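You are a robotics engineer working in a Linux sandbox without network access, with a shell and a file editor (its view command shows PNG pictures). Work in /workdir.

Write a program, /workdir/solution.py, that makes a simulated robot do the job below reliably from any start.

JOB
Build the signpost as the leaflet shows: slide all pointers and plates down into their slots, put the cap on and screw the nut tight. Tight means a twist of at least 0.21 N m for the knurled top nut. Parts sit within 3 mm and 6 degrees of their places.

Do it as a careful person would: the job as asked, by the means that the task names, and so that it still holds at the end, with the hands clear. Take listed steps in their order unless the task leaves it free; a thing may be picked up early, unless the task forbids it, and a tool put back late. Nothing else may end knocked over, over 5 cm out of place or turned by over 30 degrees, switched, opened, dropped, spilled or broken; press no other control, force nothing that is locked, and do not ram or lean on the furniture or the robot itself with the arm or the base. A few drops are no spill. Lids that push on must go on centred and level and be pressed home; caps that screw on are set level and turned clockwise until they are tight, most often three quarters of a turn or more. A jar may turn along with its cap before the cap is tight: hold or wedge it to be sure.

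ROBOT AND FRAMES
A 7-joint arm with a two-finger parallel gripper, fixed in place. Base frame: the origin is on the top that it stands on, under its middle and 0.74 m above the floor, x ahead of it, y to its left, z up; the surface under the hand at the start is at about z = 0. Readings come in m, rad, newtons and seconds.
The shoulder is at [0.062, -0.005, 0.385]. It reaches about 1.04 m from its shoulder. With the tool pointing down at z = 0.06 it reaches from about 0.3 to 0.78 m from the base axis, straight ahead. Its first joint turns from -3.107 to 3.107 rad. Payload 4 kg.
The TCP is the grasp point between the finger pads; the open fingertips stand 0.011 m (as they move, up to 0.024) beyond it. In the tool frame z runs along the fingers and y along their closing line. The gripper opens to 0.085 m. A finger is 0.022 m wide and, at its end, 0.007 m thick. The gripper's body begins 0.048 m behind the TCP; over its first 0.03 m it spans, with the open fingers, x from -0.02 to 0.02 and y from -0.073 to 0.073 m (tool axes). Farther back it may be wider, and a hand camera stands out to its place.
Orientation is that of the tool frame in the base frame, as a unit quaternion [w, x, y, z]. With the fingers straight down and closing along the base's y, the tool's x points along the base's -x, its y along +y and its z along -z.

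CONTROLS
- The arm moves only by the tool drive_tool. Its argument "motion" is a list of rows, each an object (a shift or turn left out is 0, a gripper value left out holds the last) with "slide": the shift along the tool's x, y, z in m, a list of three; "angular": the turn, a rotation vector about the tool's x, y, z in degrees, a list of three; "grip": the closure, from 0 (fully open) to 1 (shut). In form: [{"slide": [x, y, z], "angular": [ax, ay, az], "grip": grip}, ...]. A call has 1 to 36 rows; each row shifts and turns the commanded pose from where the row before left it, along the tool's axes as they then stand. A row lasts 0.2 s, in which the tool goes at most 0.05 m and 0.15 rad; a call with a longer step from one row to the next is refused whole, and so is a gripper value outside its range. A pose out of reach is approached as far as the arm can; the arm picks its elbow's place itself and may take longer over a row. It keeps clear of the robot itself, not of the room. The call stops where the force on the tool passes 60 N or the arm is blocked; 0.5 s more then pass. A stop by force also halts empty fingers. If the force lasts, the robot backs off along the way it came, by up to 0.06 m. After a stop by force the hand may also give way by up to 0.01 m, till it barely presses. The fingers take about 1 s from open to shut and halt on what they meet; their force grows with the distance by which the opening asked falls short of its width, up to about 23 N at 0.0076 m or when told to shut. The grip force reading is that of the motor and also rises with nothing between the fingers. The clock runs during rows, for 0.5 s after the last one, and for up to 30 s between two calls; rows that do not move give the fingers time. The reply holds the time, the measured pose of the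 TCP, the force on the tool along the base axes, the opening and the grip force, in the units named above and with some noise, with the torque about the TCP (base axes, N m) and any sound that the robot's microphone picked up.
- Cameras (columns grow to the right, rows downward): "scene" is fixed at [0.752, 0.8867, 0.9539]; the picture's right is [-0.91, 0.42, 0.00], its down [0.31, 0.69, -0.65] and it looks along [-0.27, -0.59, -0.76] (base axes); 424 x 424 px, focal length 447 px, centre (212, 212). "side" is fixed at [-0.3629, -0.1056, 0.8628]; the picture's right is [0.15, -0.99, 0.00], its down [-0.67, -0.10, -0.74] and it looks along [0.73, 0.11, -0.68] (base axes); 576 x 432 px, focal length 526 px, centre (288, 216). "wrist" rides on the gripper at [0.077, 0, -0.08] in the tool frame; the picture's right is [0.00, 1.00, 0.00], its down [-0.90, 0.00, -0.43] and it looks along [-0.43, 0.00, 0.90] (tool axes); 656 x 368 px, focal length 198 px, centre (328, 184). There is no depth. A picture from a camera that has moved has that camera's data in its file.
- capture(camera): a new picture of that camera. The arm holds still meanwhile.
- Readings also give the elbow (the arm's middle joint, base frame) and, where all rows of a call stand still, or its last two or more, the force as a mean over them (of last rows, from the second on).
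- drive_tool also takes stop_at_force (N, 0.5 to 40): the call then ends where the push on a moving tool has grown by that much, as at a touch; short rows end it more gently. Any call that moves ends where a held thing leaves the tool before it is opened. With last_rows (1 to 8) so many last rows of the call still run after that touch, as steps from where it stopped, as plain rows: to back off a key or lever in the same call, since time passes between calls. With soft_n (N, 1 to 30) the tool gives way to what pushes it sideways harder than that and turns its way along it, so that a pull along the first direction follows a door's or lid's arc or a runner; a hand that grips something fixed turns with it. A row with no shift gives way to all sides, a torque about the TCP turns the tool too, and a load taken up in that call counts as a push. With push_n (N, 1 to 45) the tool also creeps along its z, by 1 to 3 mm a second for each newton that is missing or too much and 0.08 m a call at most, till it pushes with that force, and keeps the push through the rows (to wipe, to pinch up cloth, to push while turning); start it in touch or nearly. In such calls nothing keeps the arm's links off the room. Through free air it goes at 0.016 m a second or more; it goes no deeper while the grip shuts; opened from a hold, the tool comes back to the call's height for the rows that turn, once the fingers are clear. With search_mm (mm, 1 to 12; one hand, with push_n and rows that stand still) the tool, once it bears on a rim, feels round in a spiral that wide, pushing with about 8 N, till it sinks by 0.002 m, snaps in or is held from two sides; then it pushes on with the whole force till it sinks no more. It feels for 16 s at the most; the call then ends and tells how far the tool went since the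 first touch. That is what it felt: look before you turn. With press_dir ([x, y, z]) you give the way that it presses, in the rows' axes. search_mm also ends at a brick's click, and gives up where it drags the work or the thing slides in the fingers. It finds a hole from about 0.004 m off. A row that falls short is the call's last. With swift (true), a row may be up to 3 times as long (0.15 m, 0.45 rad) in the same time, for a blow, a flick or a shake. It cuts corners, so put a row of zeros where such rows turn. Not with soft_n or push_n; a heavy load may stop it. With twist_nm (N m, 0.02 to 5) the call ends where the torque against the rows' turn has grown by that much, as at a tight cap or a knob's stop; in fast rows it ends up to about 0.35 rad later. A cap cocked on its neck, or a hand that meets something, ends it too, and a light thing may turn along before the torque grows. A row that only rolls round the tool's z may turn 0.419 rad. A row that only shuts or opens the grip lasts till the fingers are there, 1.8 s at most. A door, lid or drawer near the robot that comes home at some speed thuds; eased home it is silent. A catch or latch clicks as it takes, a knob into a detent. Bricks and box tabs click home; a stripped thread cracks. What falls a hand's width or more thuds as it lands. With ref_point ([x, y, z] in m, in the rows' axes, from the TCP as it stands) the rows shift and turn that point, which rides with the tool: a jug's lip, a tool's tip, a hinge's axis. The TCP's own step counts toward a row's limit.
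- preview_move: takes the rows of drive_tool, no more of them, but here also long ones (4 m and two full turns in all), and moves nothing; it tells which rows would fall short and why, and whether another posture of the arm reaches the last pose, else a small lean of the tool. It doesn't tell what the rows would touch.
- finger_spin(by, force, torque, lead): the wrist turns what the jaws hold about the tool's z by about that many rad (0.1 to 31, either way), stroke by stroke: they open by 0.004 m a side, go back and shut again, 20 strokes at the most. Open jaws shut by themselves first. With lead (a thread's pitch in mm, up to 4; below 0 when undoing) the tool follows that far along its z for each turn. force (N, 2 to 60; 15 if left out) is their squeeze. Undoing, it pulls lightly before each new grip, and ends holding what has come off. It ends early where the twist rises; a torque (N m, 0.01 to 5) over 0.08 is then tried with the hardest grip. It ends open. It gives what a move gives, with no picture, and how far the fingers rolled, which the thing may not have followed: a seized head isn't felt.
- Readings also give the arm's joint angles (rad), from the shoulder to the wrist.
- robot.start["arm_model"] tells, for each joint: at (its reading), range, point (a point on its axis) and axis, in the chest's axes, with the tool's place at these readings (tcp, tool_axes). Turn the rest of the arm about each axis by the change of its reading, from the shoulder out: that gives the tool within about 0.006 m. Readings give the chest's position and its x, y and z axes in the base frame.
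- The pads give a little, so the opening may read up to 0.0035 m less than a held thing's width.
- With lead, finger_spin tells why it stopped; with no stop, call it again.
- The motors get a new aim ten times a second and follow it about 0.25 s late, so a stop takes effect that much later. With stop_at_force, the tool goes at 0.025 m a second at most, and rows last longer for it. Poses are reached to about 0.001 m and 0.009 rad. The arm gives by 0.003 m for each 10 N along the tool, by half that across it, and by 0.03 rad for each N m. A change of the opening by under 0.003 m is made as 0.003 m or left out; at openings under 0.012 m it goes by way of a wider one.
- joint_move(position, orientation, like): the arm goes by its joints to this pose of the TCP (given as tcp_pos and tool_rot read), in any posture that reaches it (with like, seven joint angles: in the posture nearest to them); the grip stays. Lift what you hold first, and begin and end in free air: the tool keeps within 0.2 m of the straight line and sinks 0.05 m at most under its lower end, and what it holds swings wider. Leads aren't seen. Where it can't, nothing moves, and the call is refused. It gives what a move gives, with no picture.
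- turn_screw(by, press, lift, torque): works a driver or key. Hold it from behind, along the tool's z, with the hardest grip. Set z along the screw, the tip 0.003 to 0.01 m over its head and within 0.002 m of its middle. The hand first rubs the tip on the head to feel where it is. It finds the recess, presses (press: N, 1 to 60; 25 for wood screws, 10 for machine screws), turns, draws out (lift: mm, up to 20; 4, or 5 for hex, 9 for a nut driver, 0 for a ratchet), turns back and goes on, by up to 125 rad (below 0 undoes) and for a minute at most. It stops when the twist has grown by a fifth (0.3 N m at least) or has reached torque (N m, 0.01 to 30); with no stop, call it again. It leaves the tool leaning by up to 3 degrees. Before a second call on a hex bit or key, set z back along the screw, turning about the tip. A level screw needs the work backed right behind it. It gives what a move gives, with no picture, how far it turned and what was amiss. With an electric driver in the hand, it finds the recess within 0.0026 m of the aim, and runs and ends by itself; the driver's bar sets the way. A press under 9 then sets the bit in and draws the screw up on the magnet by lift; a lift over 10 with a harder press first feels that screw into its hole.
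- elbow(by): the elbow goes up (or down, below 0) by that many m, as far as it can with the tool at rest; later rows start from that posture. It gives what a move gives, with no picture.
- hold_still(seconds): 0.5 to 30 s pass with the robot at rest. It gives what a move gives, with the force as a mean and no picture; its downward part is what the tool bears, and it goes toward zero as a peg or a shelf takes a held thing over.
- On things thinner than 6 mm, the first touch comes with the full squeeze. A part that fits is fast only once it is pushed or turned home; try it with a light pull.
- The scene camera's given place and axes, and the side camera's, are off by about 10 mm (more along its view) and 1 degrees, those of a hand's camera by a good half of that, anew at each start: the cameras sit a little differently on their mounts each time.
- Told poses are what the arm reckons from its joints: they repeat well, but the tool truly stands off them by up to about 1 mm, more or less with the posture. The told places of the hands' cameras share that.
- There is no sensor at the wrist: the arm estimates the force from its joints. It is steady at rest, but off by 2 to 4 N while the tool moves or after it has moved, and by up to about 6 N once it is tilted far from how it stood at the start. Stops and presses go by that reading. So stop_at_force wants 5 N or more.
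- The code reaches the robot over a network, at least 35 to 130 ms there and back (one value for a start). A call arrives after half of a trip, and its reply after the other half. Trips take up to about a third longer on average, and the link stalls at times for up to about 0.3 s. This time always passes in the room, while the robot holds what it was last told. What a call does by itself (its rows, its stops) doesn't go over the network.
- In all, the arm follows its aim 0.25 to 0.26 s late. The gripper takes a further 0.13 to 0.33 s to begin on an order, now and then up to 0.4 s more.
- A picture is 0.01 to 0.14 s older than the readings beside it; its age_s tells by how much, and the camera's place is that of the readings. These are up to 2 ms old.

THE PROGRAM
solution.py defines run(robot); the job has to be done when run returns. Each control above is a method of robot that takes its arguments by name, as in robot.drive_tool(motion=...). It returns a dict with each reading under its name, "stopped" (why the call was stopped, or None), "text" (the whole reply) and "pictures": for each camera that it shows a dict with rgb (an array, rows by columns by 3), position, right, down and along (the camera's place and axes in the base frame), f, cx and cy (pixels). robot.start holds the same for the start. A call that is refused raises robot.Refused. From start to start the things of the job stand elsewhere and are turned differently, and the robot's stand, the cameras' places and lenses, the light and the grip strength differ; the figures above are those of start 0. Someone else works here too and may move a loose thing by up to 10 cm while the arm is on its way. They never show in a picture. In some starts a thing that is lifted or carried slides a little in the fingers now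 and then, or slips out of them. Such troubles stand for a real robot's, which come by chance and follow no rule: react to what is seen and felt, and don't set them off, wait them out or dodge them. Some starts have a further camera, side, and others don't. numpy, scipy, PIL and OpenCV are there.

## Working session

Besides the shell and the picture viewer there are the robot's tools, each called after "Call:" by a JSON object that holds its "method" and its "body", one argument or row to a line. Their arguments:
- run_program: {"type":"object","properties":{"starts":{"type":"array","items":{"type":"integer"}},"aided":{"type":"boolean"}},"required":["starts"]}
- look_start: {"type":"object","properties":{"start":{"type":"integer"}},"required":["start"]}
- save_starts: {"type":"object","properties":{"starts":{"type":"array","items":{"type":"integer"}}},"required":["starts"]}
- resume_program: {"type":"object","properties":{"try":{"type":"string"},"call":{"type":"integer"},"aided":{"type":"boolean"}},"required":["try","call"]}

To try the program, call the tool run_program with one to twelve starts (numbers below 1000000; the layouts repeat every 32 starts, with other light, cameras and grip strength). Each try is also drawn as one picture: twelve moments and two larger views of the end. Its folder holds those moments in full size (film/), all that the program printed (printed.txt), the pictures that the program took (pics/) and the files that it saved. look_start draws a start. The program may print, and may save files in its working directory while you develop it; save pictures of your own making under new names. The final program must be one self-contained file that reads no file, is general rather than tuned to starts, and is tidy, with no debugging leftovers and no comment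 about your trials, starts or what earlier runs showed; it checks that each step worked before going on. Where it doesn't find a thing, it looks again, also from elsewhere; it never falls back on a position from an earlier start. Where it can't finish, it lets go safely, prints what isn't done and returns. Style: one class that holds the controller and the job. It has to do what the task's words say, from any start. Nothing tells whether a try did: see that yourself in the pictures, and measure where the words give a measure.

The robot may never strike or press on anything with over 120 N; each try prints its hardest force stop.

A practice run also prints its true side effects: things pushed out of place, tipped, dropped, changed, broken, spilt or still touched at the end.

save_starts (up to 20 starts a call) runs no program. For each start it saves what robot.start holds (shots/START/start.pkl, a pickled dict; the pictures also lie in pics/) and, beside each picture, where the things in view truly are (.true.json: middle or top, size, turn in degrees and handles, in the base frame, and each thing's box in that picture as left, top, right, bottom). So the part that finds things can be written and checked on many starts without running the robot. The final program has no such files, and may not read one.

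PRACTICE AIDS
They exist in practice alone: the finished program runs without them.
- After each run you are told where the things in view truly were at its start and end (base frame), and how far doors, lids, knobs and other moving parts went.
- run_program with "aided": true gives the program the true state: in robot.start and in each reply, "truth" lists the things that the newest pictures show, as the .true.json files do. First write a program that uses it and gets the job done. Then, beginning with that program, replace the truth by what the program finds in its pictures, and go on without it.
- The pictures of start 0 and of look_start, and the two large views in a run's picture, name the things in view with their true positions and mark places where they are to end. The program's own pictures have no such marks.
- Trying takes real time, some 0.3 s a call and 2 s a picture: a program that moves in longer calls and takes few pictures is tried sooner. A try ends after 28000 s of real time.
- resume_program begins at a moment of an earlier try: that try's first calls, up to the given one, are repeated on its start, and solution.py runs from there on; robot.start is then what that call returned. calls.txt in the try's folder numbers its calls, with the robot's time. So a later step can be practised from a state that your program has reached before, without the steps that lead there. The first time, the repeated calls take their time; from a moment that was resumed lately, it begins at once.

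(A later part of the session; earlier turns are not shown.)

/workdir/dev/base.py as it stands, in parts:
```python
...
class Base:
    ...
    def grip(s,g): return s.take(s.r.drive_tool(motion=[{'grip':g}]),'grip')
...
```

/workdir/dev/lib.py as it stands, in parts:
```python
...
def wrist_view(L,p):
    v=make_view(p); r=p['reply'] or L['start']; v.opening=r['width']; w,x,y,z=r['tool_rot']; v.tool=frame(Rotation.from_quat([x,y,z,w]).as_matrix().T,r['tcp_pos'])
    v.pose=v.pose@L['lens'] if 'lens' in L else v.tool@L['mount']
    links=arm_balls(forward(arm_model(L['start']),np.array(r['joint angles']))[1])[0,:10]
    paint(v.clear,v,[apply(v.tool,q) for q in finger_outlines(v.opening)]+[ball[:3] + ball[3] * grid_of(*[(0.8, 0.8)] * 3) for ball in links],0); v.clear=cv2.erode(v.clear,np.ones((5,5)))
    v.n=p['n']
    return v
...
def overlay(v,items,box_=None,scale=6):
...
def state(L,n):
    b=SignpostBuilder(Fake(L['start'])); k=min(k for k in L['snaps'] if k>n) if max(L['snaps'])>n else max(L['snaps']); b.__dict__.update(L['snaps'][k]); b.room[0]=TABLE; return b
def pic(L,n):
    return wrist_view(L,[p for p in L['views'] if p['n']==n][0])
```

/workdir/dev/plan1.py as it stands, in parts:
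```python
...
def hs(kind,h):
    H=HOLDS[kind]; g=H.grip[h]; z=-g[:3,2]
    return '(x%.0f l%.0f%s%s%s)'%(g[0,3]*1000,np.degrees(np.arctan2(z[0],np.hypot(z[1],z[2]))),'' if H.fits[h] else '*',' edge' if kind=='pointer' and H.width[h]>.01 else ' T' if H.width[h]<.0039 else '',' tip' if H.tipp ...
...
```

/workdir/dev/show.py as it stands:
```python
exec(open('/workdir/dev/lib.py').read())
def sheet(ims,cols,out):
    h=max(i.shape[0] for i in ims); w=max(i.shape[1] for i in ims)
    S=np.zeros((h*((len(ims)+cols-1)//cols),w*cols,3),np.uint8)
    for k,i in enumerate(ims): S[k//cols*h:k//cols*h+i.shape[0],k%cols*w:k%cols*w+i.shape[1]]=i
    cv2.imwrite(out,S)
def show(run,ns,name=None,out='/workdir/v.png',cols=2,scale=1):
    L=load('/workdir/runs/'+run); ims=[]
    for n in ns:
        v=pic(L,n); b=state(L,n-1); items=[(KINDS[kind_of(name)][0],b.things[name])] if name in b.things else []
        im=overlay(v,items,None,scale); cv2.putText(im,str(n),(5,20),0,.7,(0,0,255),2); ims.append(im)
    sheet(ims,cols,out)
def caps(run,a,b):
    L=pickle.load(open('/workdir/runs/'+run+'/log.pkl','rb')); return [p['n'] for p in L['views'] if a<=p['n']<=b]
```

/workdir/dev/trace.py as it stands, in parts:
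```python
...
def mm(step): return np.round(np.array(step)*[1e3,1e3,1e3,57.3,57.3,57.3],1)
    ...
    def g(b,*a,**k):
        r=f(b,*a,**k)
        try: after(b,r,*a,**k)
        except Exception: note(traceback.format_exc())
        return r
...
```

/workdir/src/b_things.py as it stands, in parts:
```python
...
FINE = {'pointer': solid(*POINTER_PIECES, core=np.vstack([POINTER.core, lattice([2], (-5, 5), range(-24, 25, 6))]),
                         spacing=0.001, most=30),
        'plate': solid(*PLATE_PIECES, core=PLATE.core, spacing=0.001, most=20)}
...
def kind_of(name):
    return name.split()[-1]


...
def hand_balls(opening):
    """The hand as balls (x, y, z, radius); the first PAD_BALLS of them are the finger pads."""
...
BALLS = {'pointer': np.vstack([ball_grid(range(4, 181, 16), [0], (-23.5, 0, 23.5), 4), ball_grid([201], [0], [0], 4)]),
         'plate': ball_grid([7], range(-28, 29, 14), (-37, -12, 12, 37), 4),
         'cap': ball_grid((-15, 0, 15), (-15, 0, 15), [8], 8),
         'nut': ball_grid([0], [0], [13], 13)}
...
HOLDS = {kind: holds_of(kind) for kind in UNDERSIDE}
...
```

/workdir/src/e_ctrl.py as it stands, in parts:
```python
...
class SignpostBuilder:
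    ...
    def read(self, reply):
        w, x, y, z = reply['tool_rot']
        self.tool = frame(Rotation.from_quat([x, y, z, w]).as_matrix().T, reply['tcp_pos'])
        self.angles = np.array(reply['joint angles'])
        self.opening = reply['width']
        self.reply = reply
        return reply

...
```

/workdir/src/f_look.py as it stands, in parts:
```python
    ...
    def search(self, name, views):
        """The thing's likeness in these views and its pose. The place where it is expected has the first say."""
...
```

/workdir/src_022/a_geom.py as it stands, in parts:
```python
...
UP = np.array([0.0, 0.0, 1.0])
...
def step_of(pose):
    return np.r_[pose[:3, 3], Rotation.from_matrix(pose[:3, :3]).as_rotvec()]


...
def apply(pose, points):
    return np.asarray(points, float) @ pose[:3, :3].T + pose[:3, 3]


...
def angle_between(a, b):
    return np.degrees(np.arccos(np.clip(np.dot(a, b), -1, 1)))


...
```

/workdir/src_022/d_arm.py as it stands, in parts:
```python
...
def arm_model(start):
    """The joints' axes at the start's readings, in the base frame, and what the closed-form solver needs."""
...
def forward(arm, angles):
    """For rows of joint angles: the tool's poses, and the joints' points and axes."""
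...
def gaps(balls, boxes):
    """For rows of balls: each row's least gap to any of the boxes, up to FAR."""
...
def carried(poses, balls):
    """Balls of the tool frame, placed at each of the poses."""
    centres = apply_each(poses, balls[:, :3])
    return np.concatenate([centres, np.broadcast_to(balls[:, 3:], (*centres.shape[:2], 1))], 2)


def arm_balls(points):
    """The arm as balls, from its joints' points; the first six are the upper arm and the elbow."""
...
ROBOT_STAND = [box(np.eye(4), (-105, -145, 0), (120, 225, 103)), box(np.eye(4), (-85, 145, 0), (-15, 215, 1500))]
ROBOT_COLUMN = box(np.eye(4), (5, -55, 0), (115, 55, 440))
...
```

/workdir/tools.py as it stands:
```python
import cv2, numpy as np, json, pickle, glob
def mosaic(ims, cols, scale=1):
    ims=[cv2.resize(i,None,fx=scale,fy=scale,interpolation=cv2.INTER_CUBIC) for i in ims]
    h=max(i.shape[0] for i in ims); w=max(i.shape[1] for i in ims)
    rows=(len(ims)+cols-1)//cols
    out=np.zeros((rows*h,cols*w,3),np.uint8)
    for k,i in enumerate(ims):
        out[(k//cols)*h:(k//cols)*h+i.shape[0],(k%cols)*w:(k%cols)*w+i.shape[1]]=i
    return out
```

```bash
cd /workdir; cat > sb.sh <<'E'
#!/bin/sh
# setbacks etc. of a batch
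for d in runs/$1_start*; do echo "== ${d#runs/}"; grep -E 'SETBACK|REFUSED|POSTURE|PRESSED|Traceback|Error|survey|SOUND|STOPPED' $d/notes.txt | grep -v -E 'changed by as much|torque asked|survey$' | sed 's/; the commanded pose is now the measured one//; s/@ attempt//; s/|.\{4\}\]/]/' | cut -c1-${2:-200}; done
E
chmod +x sb.sh; ./sb.sh 023; grep -h picked runs/023_*/notes.txt | awk '{print $(NF-2),$NF}' | tr -d '[],' | sort -n | awk '{printf "%s/%s ",$1,$2}'
```

```text
== 023_start1
[ 508] REFUSED joint_move it found no way there; nothing moved from [ 0.8   0.61 -0.    1.99 -0.25  1.02 -0.27] to [1.47 0.38 0.   2.29 0.38 0.66 0.65] [0.155 0.242 0.197]
[ 516] REFUSED joint_move it found no way there; nothing moved from [ 1.18  0.12 -0.07  1.37  0.01  1.88  0.41] to [ 1.2   0.08 -0.22  1.53  0.26  1.68  1.04] [0.182 0.285 0.497]
[ 716] 378 SETBACK the post cap has been moved  build fetch pick
== 023_start12
[  22] call 8 POSTURE [ 0.7  -0.04  0.    2.27  0.    0.92 -0.53] [ 0.56 -0.04 -0.13  2.26 -0.    0.92 -0.52]
[  28] call 10 POSTURE [ 0.73  0.02  0.    2.2  -0.    0.92 -2.12] [ 0.56  0.03 -0.18  2.2   0.01  0.92 -2.14]
[  43] 22 survey | house 0.35 d[ 1 -3  1] yaw-1 tilt2/0
[  92] call 28 POSTURE [-0.06 -0.01  0.04  2.08 -0.62  1.25 -2.39] [ 0.14 -0.02  0.23  2.09 -0.62  1.25 -2.4 ]
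[ 448] call 212 POSTURE [ 0.45 -0.06  0.    2.29  0.    0.92  1.12] [ 0.3  -0.06 -0.14  2.29 -0.    0.92  1.12]
[ 451] call 216 POSTURE [ 0.44 -0.06  0.    2.29 -0.    0.91  1.13] [ 0.3  -0.06 -0.13  2.29 -0.01  0.91  1.14]
[ 557] call 270 POSTURE [-1.16  0.04  0.68  2.27 -0.3   1.31  0.46] [-1.03  0.03  0.82  2.28 -0.3   1.31  0.46]
[ 685] 350 PRESSED yellow pointer 0.022000000000000002
[ 878] 489 SETBACK the knurled top nut is not in the hand  build fetch pick check_grip
== 023_start13
[  66] 27 survey | secon 0.42 [386. -51.  14.]
[ 737] 427 SETBACK the knurled top nut has been moved  build fetch pick
== 023_start19
[  45] 23 survey | brown 0.13 d[-8 10  3] yaw8 tilt93/83
[ 260] call 106 joint_move STOPPED the held thing left the tool
[ 260] 106 SETBACK the arm stopped: the held thing left the tool  build fetch park go_to_best travel swing
[ 342] REFUSED joint_move it found no way there; nothing moved from [ 1.36  0.54 -0.09  1.69  0.33  1.12  0.85] to [ 1.44  0.25 -0.15  2.17  0.59  0.63  1.62] [0.152 0.363 0.267]
[ 346] REFUSED joint_move it found no way there; nothing moved from [ 1.24  0.46 -0.17  1.54  0.38  1.09  1.44] to [ 1.44  0.25 -0.15  2.17  0.59  0.63  1.62] [0.152 0.363 0.267]
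[ 358] REFUSED joint_move it found no way there; nothing moved from [ 1.    0.52 -0.72  2.22  1.17  0.71  1.05] to [ 0.42  0.06 -1.18  1.58  0.37  1.38  2.04] [0.161 0.367 0.505]
[ 358] REFUSED joint_move it found no way there; nothing moved from [ 1.    0.52 -0.72  2.22  1.17  0.71  1.05] to [ 0.42  0.06 -1.18  1.58  0.37  1.38  2.04] [0.161 0.367 0.505]
[ 358] REFUSED joint_move it found no way there; nothing moved from [ 1.    0.52 -0.72  2.22  1.17  0.71  1.05] to [ 0.42  0.06 -1.18  1.58  0.37  1.38  2.04] [0.161 0.367 0.505]
[ 358] REFUSED joint_move it found no way there; nothing moved from [ 1.    0.52 -0.72  2.22  1.17  0.71  1.05] to [ 0.42  0.06 -1.18  1.58  0.37  1.38  2.04] [0.161 0.367 0.505]
[ 477] call 215 joint_move STOPPED the held thing left the tool
[ 477] 215 SETBACK the arm stopped: the held thing left the tool  build fetch park go_to_best travel swing
[ 512] 231 SETBACK the brown pointer is not in the hand  build fetch pick check_grip
[ 570] call 250 joint_move STOPPED the held thing left the tool
[ 570] 250 SETBACK the arm stopped: the held thing left the tool  build fetch park go_to_best travel swing
[ 601] call 259 POSTURE [ 1.21 -0.07  0.43  1.98  3.   -0.88 -0.26] [ 1.06 -0.07  0.29  1.98  2.97 -0.89 -0.23]
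[ 614] 265 SETBACK no clear way for the arm  build fetch park go_to_best
[ 639] REFUSED joint_move it found no way there; nothing moved from [ 1.43  0.49  0.98  2.24  2.54 -0.41  0.28] to [ 0.81  0.78  0.68  2.    1.46  0.53 -1.2 ] [ 0.621 -0.064  0.279]
[ 639] REFUSED joint_move it found no way there; nothing moved from [ 1.43  0.49  0.98  2.24  2.54 -0.41  0.28] to [ 0.2   1.08  0.39  1.76  0.37  1.47 -2.68] [ 0.272 -0.174  0.22 ]
[ 639] REFUSED joint_move it found no way there; nothing moved from [ 1.43  0.49  0.98  2.24  2.54 -0.41  0.28] to [ 0.56  0.47  0.73  1.9   1.48  0.73 -0.85] [ 0.6   -0.245  0.475]
[ 695] REFUSED joint_move it found no way there; nothing moved from [ 1.53 -0.11  0.88  1.74  0.01  0.95  0.16] to [ 1.47  0.29  1.13  2.22 -1.06  0.51  1.25] [0.419 0.263 0.304]
[ 707] REFUSED joint_move it found no way there; nothing moved from [ 1.61 -0.13  0.9   1.41  0.05  1.28  0.1 ] to [ 1.47  0.29  1.13  2.22 -1.06  0.51  1.25] [0.419 0.263 0.304]
[ 707] REFUSED joint_move it found no way there; nothing moved from [ 1.61 -0.13  0.9   1.41  0.05  1.28  0.1 ] to [ 1.47  0.29  1.13  2.22 -1.06  0.51  1.25] [0.419 0.263 0.304]
[ 713] call 301 POSTURE [ 0.45  0.85  0.55  0.08 -1.44  1.99 -0.32] [ 0.44  0.85  0.39  0.08 -1.28  1.98 -0.32]
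[ 718] REFUSED joint_move it found no way there; nothing moved from [ 1.6  -0.12  0.9   1.41  0.04  1.28  0.11] to [ 1.47  0.29  1.13  2.22 -1.06  0.51  1.25] [0.419 0.263 0.304]
[ 718] REFUSED joint_move it found no way there; nothing moved from [ 1.6  -0.12  0.9   1.41  0.04  1.28  0.11] to [ 1.47  0.29  1.13  2.22 -1.06  0.51  1.25] [0.419 0.263 0.304]
[ 730] REFUSED joint_move it found no way there; nothing moved from [ 1.6  -0.12  0.9   1.41  0.04  1.28  0.11] to [ 1.47  0.29  1.13  2.22 -1.06  0.51  1.25] [0.419 0.263 0.304]
[ 780] 339 PRESSED brown pointer 0.022000000000000002
[ 822] call 358 joint_move STOPPED the held thing left the tool
[ 822] 358 SETBACK the arm stopped: the held thing left the tool  build fetch park go_to_best travel swing
[1027] call 480 drive_tool STOPPED stopped in row 6: the held thing left the tool
[1027] 480 SETBACK the arm stopped: stopped in row 6: the held thing left the tool  build fetch pick move
[1182] 575 SETBACK the arm stopped: it fell short  build fit_in feel_in move
[1188] 583 SETBACK the arm stopped: it fell short  build fit_in feel_in move
[1194] 593 SETBACK the arm stopped: it fell short  build fit_in feel_in move
[1201] 603 SETBACK the arm stopped: it fell short  build fit_in feel_in move
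[1219] 620 SETBACK the arm stopped: it fell short  build fit_in feel_in move
== 023_start2
[  85] call 27 POSTURE [ 0.73 -0.01 -0.34  2.28  1.67  0.25  1.46] [ 0.88 -0.02 -0.19  2.28  1.67  0.26  1.45]
[  88] REFUSED joint_move it found no way there; nothing moved from [ 0.29  0.37 -1.06  2.36  1.96  0.45  1.18] to [ 0.54  0.54 -0.53  1.79  0.73  1.1   0.22] [0.409 0.258 0.267]
[ 691] REFUSED joint_move it found no way there; nothing moved from [ 1.42  0.5  -0.45  1.42  1.13  0.85  1.56] to [ 1.38  0.23 -0.11  1.12  0.55  1.72  1.75] [0.257 0.4   0.594]
[ 691] REFUSED joint_move it found no way there; nothing moved from [ 1.42  0.5  -0.45  1.42  1.13  0.85  1.56] to [ 1.39  0.4  -0.63  0.95  0.92  1.28  2.02] [0.117 0.64  0.669]
== 023_start20
[ 308] call 148 drive_tool STOPPED stopped in row 6: the held thing left the tool
[ 308] 148 SETBACK the arm stopped: stopped in row 6: the held thing left the tool  build fetch pick move
[ 344] call 163 joint_move STOPPED the held thing left the tool
[ 344] 163 SETBACK the arm stopped: the held thing left the tool  build fetch park go_to_best travel swing
[ 388] call 180 drive_tool STOPPED stopped in row 4: the held thing left the tool
[ 388] 180 SETBACK the arm stopped: stopped in row 4: the held thing left the tool  build fetch pick move
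[ 572] 286 PRESSED red pointer 0.007
[ 616] call 305 joint_move STOPPED the held thing left the tool
[ 616] 305 SETBACK the arm stopped: the held thing left the tool  build fit_in over_seat go_to_best travel swing
[ 698] 350 PRESSED pink pointer 0.022000000000000002
[ 798] 402 SETBACK the yellow pointer has been moved  build fetch pick
[ 805] REFUSED joint_move it found no way there; nothing moved from [ 1.41  0.39  0.    2.28 -0.08  0.52 -0.65] to [ 1.45  0.08  0.07  1.53 -0.04  1.58 -0.69] [0.108 0.33  0.485]
[ 805] REFUSED joint_move it found no way there; nothing moved from [ 1.41  0.39  0.    2.28 -0.08  0.52 -0.65] to [ 1.45  0.08  0.07  1.53 -0.04  1.58 -0.69] [0.108 0.33  0.485]
[ 821] 411 SETBACK no hold on the yellow pointer is in reach  build fetch pick
[ 834] 416 SETBACK no hold on the yellow pointer is in reach  build fetch pick
[ 846] 421 SETBACK no hold on the yellow pointer is in reach  build fetch pick
[ 859] 426 SETBACK no hold on the yellow pointer is in reach  build fetch pick
== 023_start3
[  33] call 13 POSTURE [ 1.16 -0.01  0.    2.14 -0.13  1.16 -2.48] [ 0.79 -0.   -0.37  2.13 -0.13  1.16 -2.48]
[ 339] REFUSED joint_move it found no way there; nothing moved from [ 0.56  1.15 -0.04  1.46 -1.17  0.93 -0.68] to [ 1.09  0.29  0.    2.19 -2.36 -1.06  0.74] [0.344 0.137 0.303]
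[ 345] REFUSED joint_move it found no way there; nothing moved from [ 0.72  0.3  -0.26  1.56 -1.29  0.49 -0.34] to [ 0.88  0.03 -0.52  1.62 -1.65 -0.26  0.51] [0.244 0.592 0.753]
[ 355] REFUSED joint_move it found no way there; nothing moved from [ 0.9   0.2  -0.04  0.84 -1.2   0.2  -0.48] to [ 0.98  0.11 -0.    1.14 -1.86 -0.81  0.5 ] [0.552 0.354 0.908]
[ 355] REFUSED joint_move it found no way there; nothing moved from [ 0.9   0.2  -0.04  0.84 -1.2   0.2  -0.48] to [ 1.01  0.02 -0.06  1.43 -2.45 -1.83  1.43] [0.356 0.142 0.603]
[ 358] REFUSED joint_move it found no way there; nothing moved from [ 1.06  0.31  0.34  0.43 -0.8   0.44 -1.13] to [ 0.92  0.22  0.16  0.73 -1.19 -0.23 -0.5 ] [0.5   0.37  1.181]
[ 358] REFUSED joint_move it found no way there; nothing moved from [ 1.06  0.31  0.34  0.43 -0.8   0.44 -1.13] to [ 0.78  0.12 -0.02  1.02 -1.59 -0.89  0.12] [0.592 0.201 1.011]
[ 358] REFUSED joint_move it found no way there; nothing moved from [ 1.06  0.31  0.34  0.43 -0.8   0.44 -1.13] to [ 1.05  0.17  0.15  1.09 -1.64 -0.58  0.05] [0.567 0.392 0.968]
[ 358] REFUSED joint_move it found no way there; nothing moved from [ 1.06  0.31  0.34  0.43 -0.8   0.44 -1.13] to [ 1.04  0.03 -0.04  1.75 -2.48 -1.59  1.22] [0.352 0.14  0.503]
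[ 361] call 161 POSTURE [ 1.14  0.01  0.98  0.13 -0.37  0.68 -1.43] [ 1.03  0.01  0.81  0.14 -0.3   0.67 -1.43]
[ 361] REFUSED joint_move it found no way there; nothing moved from [ 1.03  0.01  0.81  0.14 -0.3   0.67 -1.43] to [ 0.96  0.08  0.42  1.02 -1.36 -0.54  0.08] [0.585 0.169 1.105]
[ 464] 247 SETBACK the brown pointer would not go in  build fit_in
== 023_start4
== 023_start5
[  44] 21 survey | house 0.36 d[-1  1 -1] yaw-0 tilt1/0
[  94] call 27 POSTURE [-0.06  0.    0.05  2.08 -0.62  1.23 -2.38] [ 0.17 -0.01  0.27  2.09 -0.62  1.23 -2.38]
[ 424] call 210 POSTURE [ 0.63 -0.    0.    2.24  0.14  0.99  0.87] [ 0.48  0.   -0.14  2.23  0.14  1.    0.87]
[ 470] call 237 drive_tool STOPPED stopped in row 4: the held thing left the tool
[ 470] 237 SETBACK the arm stopped: stopped in row 4: the held thing left the tool  build fetch pick move
[ 622] 312 PRESSED blue pointer 0.004
[ 657] call 328 POSTURE [ 0.45 -0.06  0.    2.29  0.    0.92  1.13] [ 0.32 -0.06 -0.11  2.29 -0.01  0.92  1.14]
[ 739] 376 SETBACK the arm stopped: it fell short  build fit_in feel_in move
[ 748] 386 SETBACK the arm stopped: it fell short  build fit_in feel_in move
[1000] call 532 joint_move STOPPED the held thing left the tool
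[1000] 532 SETBACK the arm stopped: the held thing left the tool  build fit_in over_seat go_to_best travel swing
== 023_start9
[  55] 24 survey | house 0.37 d[-6  1 -2] yaw-0 tilt4/0
0.27/0.37 0.32/0.59 0.33/0.6 0.34/0.63 0.34/0.65 0.36/0.55 0.37/0.56 0.38/0.54 0.39/0.51 0.41/0.68 0.42/0.69 0.43/0.63 0.44/0.75 0.46/0.64 0.46/0.67 0.46/0.73 0.47/0.63 0.47/0.64 0.48/0.73 0.49/0.8 0.51/0.65 0.51/0.79 0.54/0.73 0.55/0.6 0.57/0.5 0.57/0.61 0.6/0.67 0.6/0.67 0.61/0.49 0.61/0.66 0.62/0.56 0.62/0.72 0.63/0.46 0.66/0.53 0.67/0.56 0.67/0.61 0.68/0.85 0.69/0.47 0.69/0.61 0.7/0.68 0.7/0.72 0.7/None 0.71/0.61 0.71/0.77 0.71/0.78 0.72/0.63 0.72/0.74 0.73/0.55 0.73/0.56 0.73/0.56 0.73/0.56 0.73/0.56 0.73/0.59 0.73/0.6 0.73/0.67 0.74/0.57 0.74/0.58 0.74/0.67 0.74/0.71 0.74/0.76 0.75/0.62 0.75/0.66 0.75/0.67 0.75/0.72 0.75/0.73 0.75/0.85 0.76/0.62 0.76/0.65 0.76/0.65 0.76/0.73 0.76/0.82 0.76/None 0.77/0.64 0.77/0.73 0.77/0.75 0.77/0.82 0.78/0.66 0.78/0.66 0.78/0.69 0.78/0.74 0.79/0.65 0.79/0.66 0.79/0.69 0.79/0.69 0.79/0.71 0.79/0.73 0.79/0.74 0.79/0.77 0.8/0.69 0.8/0.72 0.8/0.75 0.8/0.79 0.8/0.8 0.81/0.71 0.81/0.71 0.81/0.73 0.81/0.73 0.81/0.74 0.81/0.75 0.81/0.79 0.81/None 0.82/0.7 0.82/0.73 0.82/0.73 0.82/0.74 0.82/0.78 0.82/0.81 0.82/None 0.83/0.74 0.83/0.76 0.83/0.77 0.83/0.78 0.83/0.82 0.83/0.89 0.84/0.77 0.84/0.83 0.85/0.81 0.85/0.84 0.85/0.84 0.85/None 0.86/0.86 0.86/0.87 0.86/0.88 0.86/0.91 0.86/0.91 0.87/0.83 0.87/0.85 0.87/0.86 0.87/0.9 0.88/0.92 0.89/0.84 0.91/0.88 
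```

```bash
cd /workdir && cat > dev/refs.py <<'E'
exec(open('/workdir/dev/lib.py').read())
import re
exec(open('/workdir/dev/plan1.py').read().split('def sim_pick')[0].split('return L,b\n')[1])
acc=[];ref=[]
for d in sorted(glob.glob('/workdir/runs/'+sys.argv[1]+'_start*')):
    L=pickle.load(open(d+'/log.pkl','rb')); S=L['snaps']; arm=arm_model(L['start'])
    calls={int(l.split()[0]):l.split()[-1] for l in open(d+'/calls.txt')}
    ks=sorted(S)
    def feat(a,b,s):
        q=np.linspace(a,b,15); tool,pts,_=forward(arm,q); links=arm_balls(pts); hand=carried(tool,hand_balls(.03))
        own=(np.linalg.norm(hand[:,:,None,:3]-links[:,None,:9,:3],axis=3)-hand[:,:,None,3]-links[:,None,:9,3]).min()
        load=carried(tool@s['in_hand'],BALLS[kind_of(s['held'])]) if s.get('held') else hand
        return [gaps(links,ROBOT_STAND[1:]).min(),gaps(links[:,6:],ROBOT_STAND[:1]+[ROBOT_COLUMN]).min(),gaps(hand,ROBOT_STAND+[ROBOT_COLUMN]).min(),gaps(load,ROBOT_STAND+[ROBOT_COLUMN]).min(),own,a[5]*b[5]<0,min(abs(a[5]),abs(b[5])),q[:,3].max()/1000,bool(s.get('held'))]
    for k,k2 in zip(ks,ks[1:]):
        if calls.get(k)=='joint_move' and 'angles' in S[k]: acc.append(feat(S[k]['angles'],S[k2]['angles'],S[k]))
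    for l in open(d+'/notes.txt'):
        m=re.search(r'from \[(.*?)\] to \[(.*?)\]',l)
        if m:
            a,b=(np.array(x.split(),float) for x in m.groups()); k=min((k for k in ks if 'angles' in S[k]),key=lambda k:np.abs(S[k]['angles']-a).max())
            ref.append((d[-7:],tuple(np.round(np.array(feat(a,b,S[k]))*[1e3,1e3,1e3,1e3,1e3,1,1,1e3,1],2).tolist())))
        m=re.search(r'call (\d+) .*left the tool',l)
        if m: s=S[int(m.group(1))]; print('drop',d[-7:],m.group(1),s['held'],hs(kind_of(s['held']),s['hold']),calls[int(m.group(1))])
print('pole base hand load own flip q6 q4 held')
for r in dict.fromkeys(ref): print(r[0],*['%.0f'%x if i<6 or i==8 else x for i,x in enumerate(r[1])])
A=np.array(acc,float); print(len(A),'accepted; lowest:',*[np.sort(A[:,i]*1000)[:12].round().astype(int) for i in range(5)],'flips',A[A[:,5]>0][:,[6,8]].round(1).tolist(),'q4',np.sort(A[:,7])[-5:]*1000,sep='\n')
E
python dev/refs.py 023
```

```text
drop start19 106 green pointer (x-3 l-60* edge) joint_move
drop start19 215 brown pointer (x2 l0* T) joint_move
drop start19 250 brown pointer (x2 l0* T) joint_move
drop start19 358 red pointer (x90 l20) joint_move
drop start19 480 yellow pointer (x42 l-0) drive_tool
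drop start20 148 red pointer (x90 l-0* tip) drive_tool
drop start20 163 red pointer (x2 l-0* T) joint_move
drop start20 180 red pointer (x115 l-0* edge) drive_tool
drop start20 305 pink pointer (x42 l10) joint_move
drop _start5 237 blue pointer (x115 l-0* edge) drive_tool
drop _start5 532 knurled top nut (x0 l-0) joint_move
pole base hand load own flip q6 q4 held
_start1 24 80 71 71 156 0 0.66 2.29 0
_start1 56 80 80 80 76 0 1.68 1.53 0
start19 29 80 80 80 148 0 0.63 2.17 0
start19 31 80 80 80 150 0 0.63 2.17 0
start19 35 80 80 80 126 0 0.71 2.22 1
start19 39 80 80 80 181 1 0.41 2.24 1
start19 39 80 80 80 109 1 0.41 2.24 1
start19 39 80 80 80 172 1 0.41 2.24 1
start19 27 80 80 80 160 0 0.51 2.22 1
start19 27 80 80 80 136 0 0.51 2.22 1
start19 27 80 80 80 136 0 0.51 2.22 1
_start2 80 80 80 80 149 0 0.45 2.36 0
_start2 33 80 80 80 93 0 0.85 1.42 1
_start2 35 80 80 80 134 0 0.85 1.42 1
start20 29 80 72 72 108 0 0.52 2.28 0
_start3 69 80 80 80 152 1 0.93 2.19 1
_start3 54 80 80 80 184 1 0.26 1.62 1
_start3 79 80 80 80 167 1 0.2 1.14 1
_start3 80 80 80 80 81 1 0.2 1.43 1
_start3 76 80 80 80 185 1 0.23 0.73 1
_start3 76 80 80 80 163 1 0.44 1.02 1
_start3 71 80 80 80 179 1 0.44 1.09 1
_start3 71 80 80 80 106 1 0.44 1.75 1
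_start3 80 80 80 80 176 1 0.54 1.02 1
1749
accepted; lowest:
[ 5  5  6  7  9  9  9  9  9  9 11 11]
[31 47 73 80 80 80 80 80 80 80 80 80]
[19 22 22 31 31 31 37 42 43 44 44 44]
[21 22 22 24 31 31 35 37 37 41 42 43]
[47 47 47 49 49 50 50 53 53 61 61 61]
flips
[[0.9, 0.0], [0.3, 0.0], [0.1, 1.0], [0.4, 1.0]]
q4
[2.45  2.459 2.459 2.459 2.464]
```

```bash
cd /workdir && awk '/ 5[5-9][0-9] | 60[0-3] /' runs/023_start19/notes.txt | cut -c1-170 | head -32; echo; grep -B12 -m1 'fell short' runs/023_start5/notes.txt | cut -c1-170
```

```text
[1149|1642] 551 height snowflake plate 0.0 d[-1 -1  0] yaw-0 tilt0/0
[1158|1651] 556 locate house name plate d[-1  1  1] yaw0 tilt2/0 0.63 
[1172|1664] 564  picked (x15 z26 l30) last [0.79, 1, 0.77]
[1179|1674] 572  gauge (x15 z26 l30) w 0.064 [ -2.4  -0.1  -1.2   0.  -12.5  -0. ] d[ 5 -6  2] yaw0 tilt13/3 m 0.42 0.45
[1182|1678] 575   steps 0 sight [0.3 0.5]
[1182|1678] 575 SETBACK the arm stopped: it fell short @ attempt build fit_in feel_in move
[1185|1684] 580  gauge (x15 z26 l30) w 0.064 [ -4.   -0.1  -1.1   0.  -13.1  -0. ] d[ 6 -7 -1] yaw0 tilt1/12 m 0.56
[1188|1688] 583   steps 0 sight [0.3 0.4]
[1188|1688] 583 SETBACK the arm stopped: it fell short @ attempt build fit_in feel_in move
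[1191|1693] 588  gauge (x15 z26 l30) w 0.064 [ -5.8   0.    0.6  -0.  -13.9   0. ] d[ 7 -8 -4] yaw0 tilt1/13 m 0.52
[1194|1699] 593   steps 1 sight [0.3 0. ] [0.3 0.2]
         . 591 [ 0.   0.7 16.1  0.3  0.4  0.2] lag[0.2 0.2 5.8] F[-2.   0.4 11.4]
[1194|1699] 593 SETBACK the arm stopped: it fell short @ attempt build fit_in feel_in move
[1198|1705] 598  gauge (x15 z26 l30) w 0.064 [ -6.5  -0.    0.2  -0.  -13.3   0. ] d[ 7 -8 -4] yaw0 tilt1/15 m 0.53
[1201|1710] 603   steps 1 sight [0.4 0.1] [0.4 0.3]
         . 601 [ 0.4  0.8 15.7  0.3  0.4  0.2] lag[0.5 0.3 5.3] F[-1.6 -1.1  8.3]
[1201|1710] 603 SETBACK the arm stopped: it fell short @ attempt build fit_in feel_in move

         . 339 [-0.2 -0.7  0.8 -0.  -0.1  0.3] lag[-0.4 -0.3 -0.3] F[ 0.5  0.2 -1.9]
         . 340 [-0.4 -0.2 -0.   0.2  0.  -0.2] lag[-0.6 -0.6  0.8] F[-0.1 -1.  -0.9]
         . 341 [-0.2  0.1 -2.2  0.1 -0.1 -0.2] lag[-0.6 -0.4 -0.4] F[-0.7  0.6 -1.5]
         . 342 [ 0.5  0.6 -3.7  0.1  0.1 -0.2] lag[0.1 0.  0.1] F[-0.8 -1.   0. ]
         . 343 [ 0.4  0.2 -5.3  0.1 -0.1 -0.2] lag[ 0.2 -0.2  0.2] F[-0.5 -0.9 -1.4]
[ 674|1036] 346  let go
[ 681|1043] 350 height yellow pointer -1 d[1 0 2] yaw0 tilt0/1
[ 693|1058] 355 locate snowflake plate d[-1  0  0] yaw0 tilt1/0 0.79 
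[ 714|1078] 364  picked (x15 z26 l30) last [0.46, 1, 0.64]
[ 734|1111] 371  gauge (x15 z26 l30) w 0.064 [ 3.5  0.   8.7  0.  -9.2 -0. ] d[ 2  0 15] yaw-0 tilt9/2 m 0.51
[ 739|1119] 376   steps 1 sight [-0.   0.4] [0.2 0.3]
         . 374 [ 0.3 -0.8 14.7 -0.2  0.1 -0.2] lag[ 0.7 -0.6  4.2] F[ 1.4 -2.7  9.1]
[ 739|1119] 376 SETBACK the arm stopped: it fell short @ attempt build fit_in feel_in move
```

```bash
cd /workdir && cat dev/gset.py dev/gev0.py; python - <<'E'
exec(open('dev/show.py').read())
ims=[]
for run,n,name in [('023_start19',572,'house name plate'),('023_start5',371,'snowflake plate')]:
    L=load('/workdir/runs/'+run); v=pic(L,n); b=state(L,n); a=state(L,n-4); p=[p for p in L['views'] if p['n']==n][0]
    t=[t for t in p['truth'] if t['name']==name][0]; print(t, mm(step_of(a.in_hand@HOLDS['plate'].grip[a.hold])))
    ims.append(overlay(v,[],(218,60,438,280),2))
    ims.append(overlay(v,[(FINE['plate'],v.tool@b.in_hand)],(218,60,438,280),2))
    ims.append(overlay(v,[(FINE['plate'],v.tool@a.in_hand,(0,0,255))],(218,60,438,280),2))
sheet(ims,3,'v.png')
E
```

```text
exec(open('/workdir/dev/lib.py').read())
import re,os
def gather(pattern):
    out=[]
    for d in sorted(glob.glob('/workdir/runs/'+pattern)):
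        if not os.path.exists(d+'/log.pkl'): continue
        L=load(d)
        for l in open(d+'/notes.txt'):
            m=re.match(r'\[.*?\] (\d+)  gauge',l)
            if not m: continue
            n=int(m.group(1)); b=state(L,n); p=[p for p in L['views'] if p['n']==n]
            if not p or b.held is None: continue
            t=[t for t in p[0]['truth'] or [] if t['name']==b.held]
            if not t: continue
            L['mount']=b.mount; v=wrist_view(L,p[0]); v.rgb=v.rgb.astype(np.uint8)
            out.append(dict(run=d.split('/')[-1],n=n,view=v,name=b.held,grip=HOLDS[kind_of(b.held)].grip[b.hold],in_hand=b.in_hand,truth=t[0],mount=b.mount))
    return out
if __name__=='__main__':
    S=gather(sys.argv[1]); print(len(S)); pickle.dump(S,open(sys.argv[2],'wb'))
exec(open('/workdir/dev/lib.py').read())
S=pickle.load(open('/tmp/g021.pkl','rb'))
SAME=0; exec(sys.argv[1])
rng=np.random.default_rng(1); t0=time.time(); allE={}
for s0,s in zip(S,S[1:]):
    k=kind_of(s['name'])
    if s0['name']!=s['name'] or s['n']-s0['n']>8: continue
    if k=='pointer' and abs(s['grip'][1,1])<.9: continue
    vs=[SimpleNamespace(**{**vars(q['view']),'rgb':q['view'].rgb.astype(np.float32),'maps':{}}) for q in ((s,s) if SAME else (s0,s))]; v=vs[1]; t=s['truth']
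    mid={'pointer':.1025,'plate':.0055}.get(k,0); midz={'cap':.008,'nut':.0125}.get(k,0)
    cam=(s['grip']@s['mount'])[0,3]*1000
    outs=[]
    for trial in range(3):
        st=[rng.normal()*.0015,0,rng.normal()*.002,0,rng.normal()*.06*(k!='nut'),0] if trial else [0]*6
        G=shift(z=.008)@nudge(st)@shift(z=-.008)@inverse(s['grip'])
        P,m=between_fingers(vs,s['mount'],s['name'],G); P=v.tool@P
        d=(apply(P,[mid,0,midz])-t['centre'])@P[:3,:3]*1000; tilt=angle_between(P[:3,2],UP)
        e=tilt-min(t['tilt'],180-t['tilt'])
        outs.append((d[0],d[2],e,m))
    outs=np.array(outs); bad=(np.abs(outs[:,:3])>[2,4,1.4]).any(1)
    allE.setdefault(k+('' if k!='pointer' else ' back' if cam<-10 else ' other'),[]).append(outs)
    if bad.any(): print(s['run'],s['n'],s['name'][:6],'cam %.0f'%cam,'tilt',t['tilt'],*outs.round(1))
for k,E in allE.items(): E=np.vstack(E); print(k,len(E),np.median(E,0).round(2),np.percentile(np.abs(E),90,axis=0).round(2),(np.abs(E[:,:3])>[2,4,1.4]).any(1).sum(),E[:,3].min().round(2))
print(time.time()-t0)
{'name': 'house name plate', 'centre': [0.495, 0.282, 0.299], 'size': [0.011, 0.064, 0.082], 'yaw': -45.0, 'tilt': 3, 'foot_top_z': [0.257, 0.341]} [-0.65  0.01  0.68  0.   -3.3  -0.  ]
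{'name': 'snowflake plate', 'centre': [0.283, 0.158, 0.279], 'size': [0.011, 0.064, 0.082], 'yaw': 1.0, 'tilt': 2, 'foot_top_z': [0.238, 0.321]} [-0.02  0.    0.15  0.   -0.01  0.  ]
```

View /workdir/v.png

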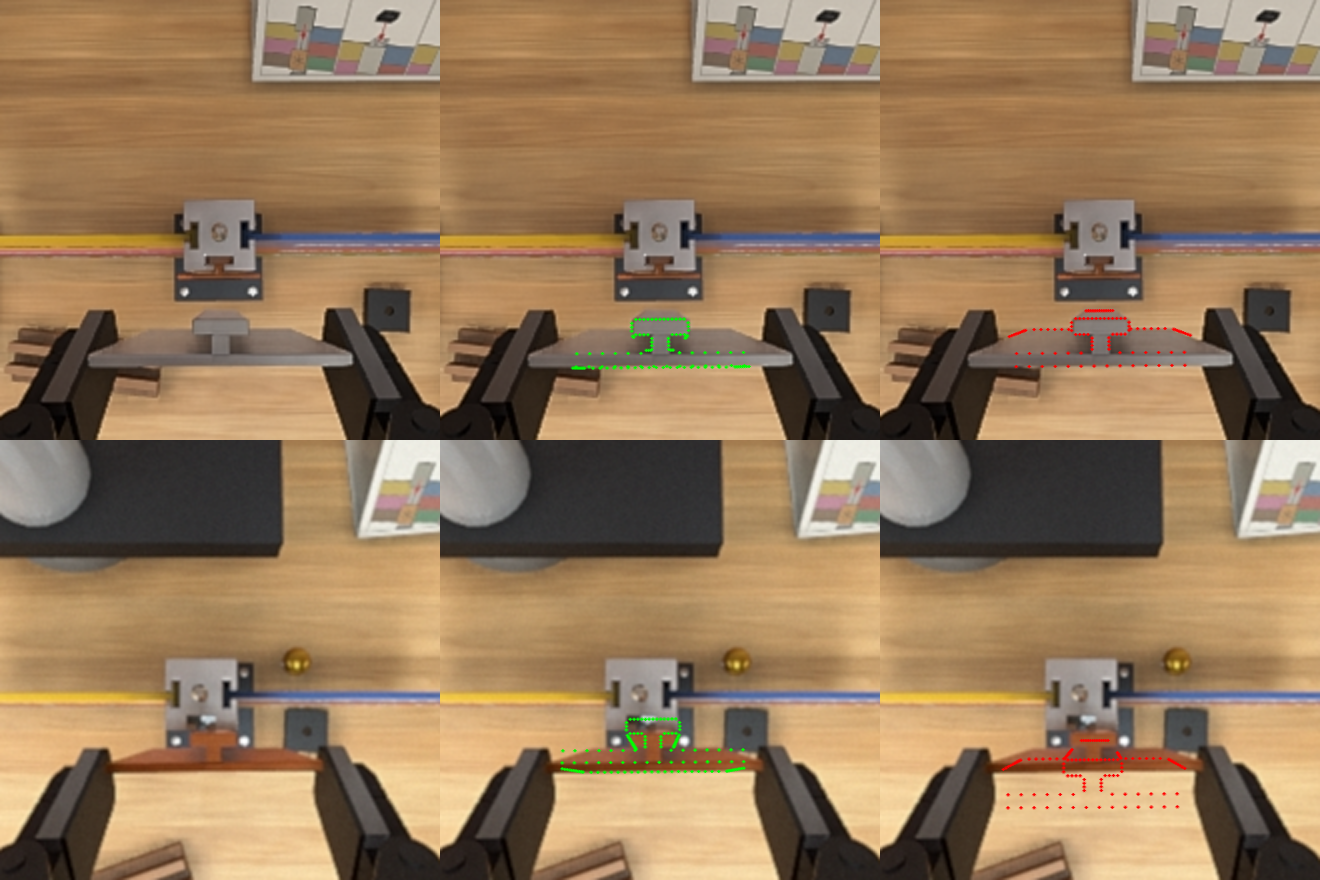

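```bash
cd /workdir && cat > dev/gset.py <<'E'
# gauge cases: python dev/gset.py 'PATTERNS' out.pkl
exec(open('/workdir/dev/lib.py').read())
import re,os
out=[]
for d in sorted(sum((glob.glob('/workdir/runs/'+p) for p in sys.argv[1].split()),[])):
    L=load(d)
    for l in open(d+'/notes.txt'):
        m=re.match(r'\[.*?\] (\d+)  gauge',l)
        if not m: continue
        n=int(m.group(1)); ps=[p for p in L['views'] if p['n']<=n][-2:]; b=state(L,n); a=state(L,ps[0]['n']-1)
        t=[t for t in ps[1]['truth'] or [] if t['name']==b.held]
        if b.held is None or not t: continue
        L['mount']=b.mount; vs=[wrist_view(L,p) for p in ps]
        for v in vs: v.rgb=v.rgb.astype(np.uint8); v.clear=v.clear.astype(np.uint8)
        out.append(dict(run=d.split('/')[-1],n=n,views=vs,name=b.held,grip=np.eye(4) if b.hold is None else None,guess=a.in_hand,in_hand=b.in_hand,truth=t[0],mount=b.mount,hold=re.search(r'\(.*?\)',l).group(0)))
print(len(out)); pickle.dump(out,open(sys.argv[2],'wb'))
E
python dev/gset.py '022_* 023_*' /tmp/g.pkl; python - <<'E'
exec(open('dev/lib.py').read())
for s in pickle.load(open('/tmp/g.pkl','rb')):
    k=kind_of(s['name']); v=s['views'][1]; t=s['truth']; r=[]
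    for G in (s['guess'],s['in_hand']):
        P=v.tool@G; c=apply(P,[{'pointer':.1025,'plate':.0055}.get(k,0),0,{'cap':.008,'nut':.0125}.get(k,0)])
        r.append(np.r_[(t['centre']-c)@v.tool[:3,:3]*1000,angle_between(P[:3,2],UP)])
    if max(np.abs(x[:3]).max() for x in r)>4.5 or abs(r[0][3]-t['tilt'])>3: print(s['run'],s['n'],s['name'][:6],s['hold'],r[0].round(),r[1].round(),t['tilt'])
E
```

```text
196
022_start17 235 blue p (x2 z0 l0* T) [-8.  5. 23. 90.] [-8.  5. 23. 90.] 89
022_start2 148 red po (x55 z19 l-20) [ 4. -0. 12.  0.] [ 4. -0.  8.  5.] 0
022_start2 172 red po (x55 z19 l-20) [5. 0. 8. 0.] [ 1.  0. -2.  5.] 5
022_start23 49 green  (x160 z19 l30*) [-0.  0. -0.  0.] [ -5.   1. -13.  11.] 0
023_start12 120 brown  (x90 z19 l20*) [ 0.  0. -0.  0.] [-1.  0. -8.  7.] 0
023_start19 572 house  (x15 z26 l30) [-1.  0.  2.  3.] [ 5.  0.  6. 13.] 3
023_start19 580 house  (x15 z26 l30) [6. 1. 6. 0.] [8. 1. 6. 1.] 12
023_start19 588 house  (x15 z26 l30) [8. 0. 6. 0.] [10.  0.  5.  1.] 13
023_start19 598 house  (x15 z26 l30) [10.  0.  4.  0.] [10.  0.  4.  1.] 15
023_start19 608 house  (x15 z26 l30) [11.  0.  5.  0.] [13.  0.  3.  0.] 15
023_start19 628 house  (x15 z26 l30) [21.  0.  1.  0.] [21.  0.  1.  0.] 36
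023_start2 73 green  (x42 z19 l-0) [1. 0. 5. 0.] [ 1.  0. -0.  4.] 4
023_start20 247 red po (x42 z19 l-0) [-0.  1. 14.  0.] [-1.  1.  6.  2.] 0
023_start20 263 red po (x42 z19 l-0) [-0.  1.  6.  0.] [0. 1. 2. 1.] 2
023_start20 376 blue p (x42 z19 l-0) [ 0. -0.  5.  0.] [ 0. -0.  2.  4.] 5
023_start3 194 brown  (x42 z19 l40) [-2.  0. 10. 12.] [-1.  0.  6. 14.] 18
023_start3 224 brown  (x42 z19 l40) [-9.  0. 27.  0.] [-1.  0.  2. 16.] 23
023_start3 242 brown  (x42 z19 l40) [-1.  1. 11.  0.] [0. 1. 4. 6.] 13
023_start5 191 pink p (x42 z19 l-0) [0. 1. 6. 0.] [ 1.  1. -1.  5.] 5
023_start5 209 pink p (x42 z19 l-0) [2. 0. 4. 0.] [1. 0. 0. 3.] 4
023_start5 287 blue p (x55 z19 l40) [ 0. -0. -0.  0.] [ 2. -0. -5.  1.] 0
023_start5 371 snowfl (x15 z26 l30) [-6.  0. 21.  0.] [-6. -0. 14.  9.] 2
023_start5 381 snowfl (x15 z26 l30) [-6. -0. 13.  0.] [-4. -0. 12.  3.] 6
023_start5 391 snowfl (x15 z26 l30) [-5. -0. 12.  0.] [-6. -0.  9.  3.] 3
023_start9 468 post c (x0 z27 l0) [ 1. -0.  2.  0.] [ 1. -0. -1.  5.] 5
```

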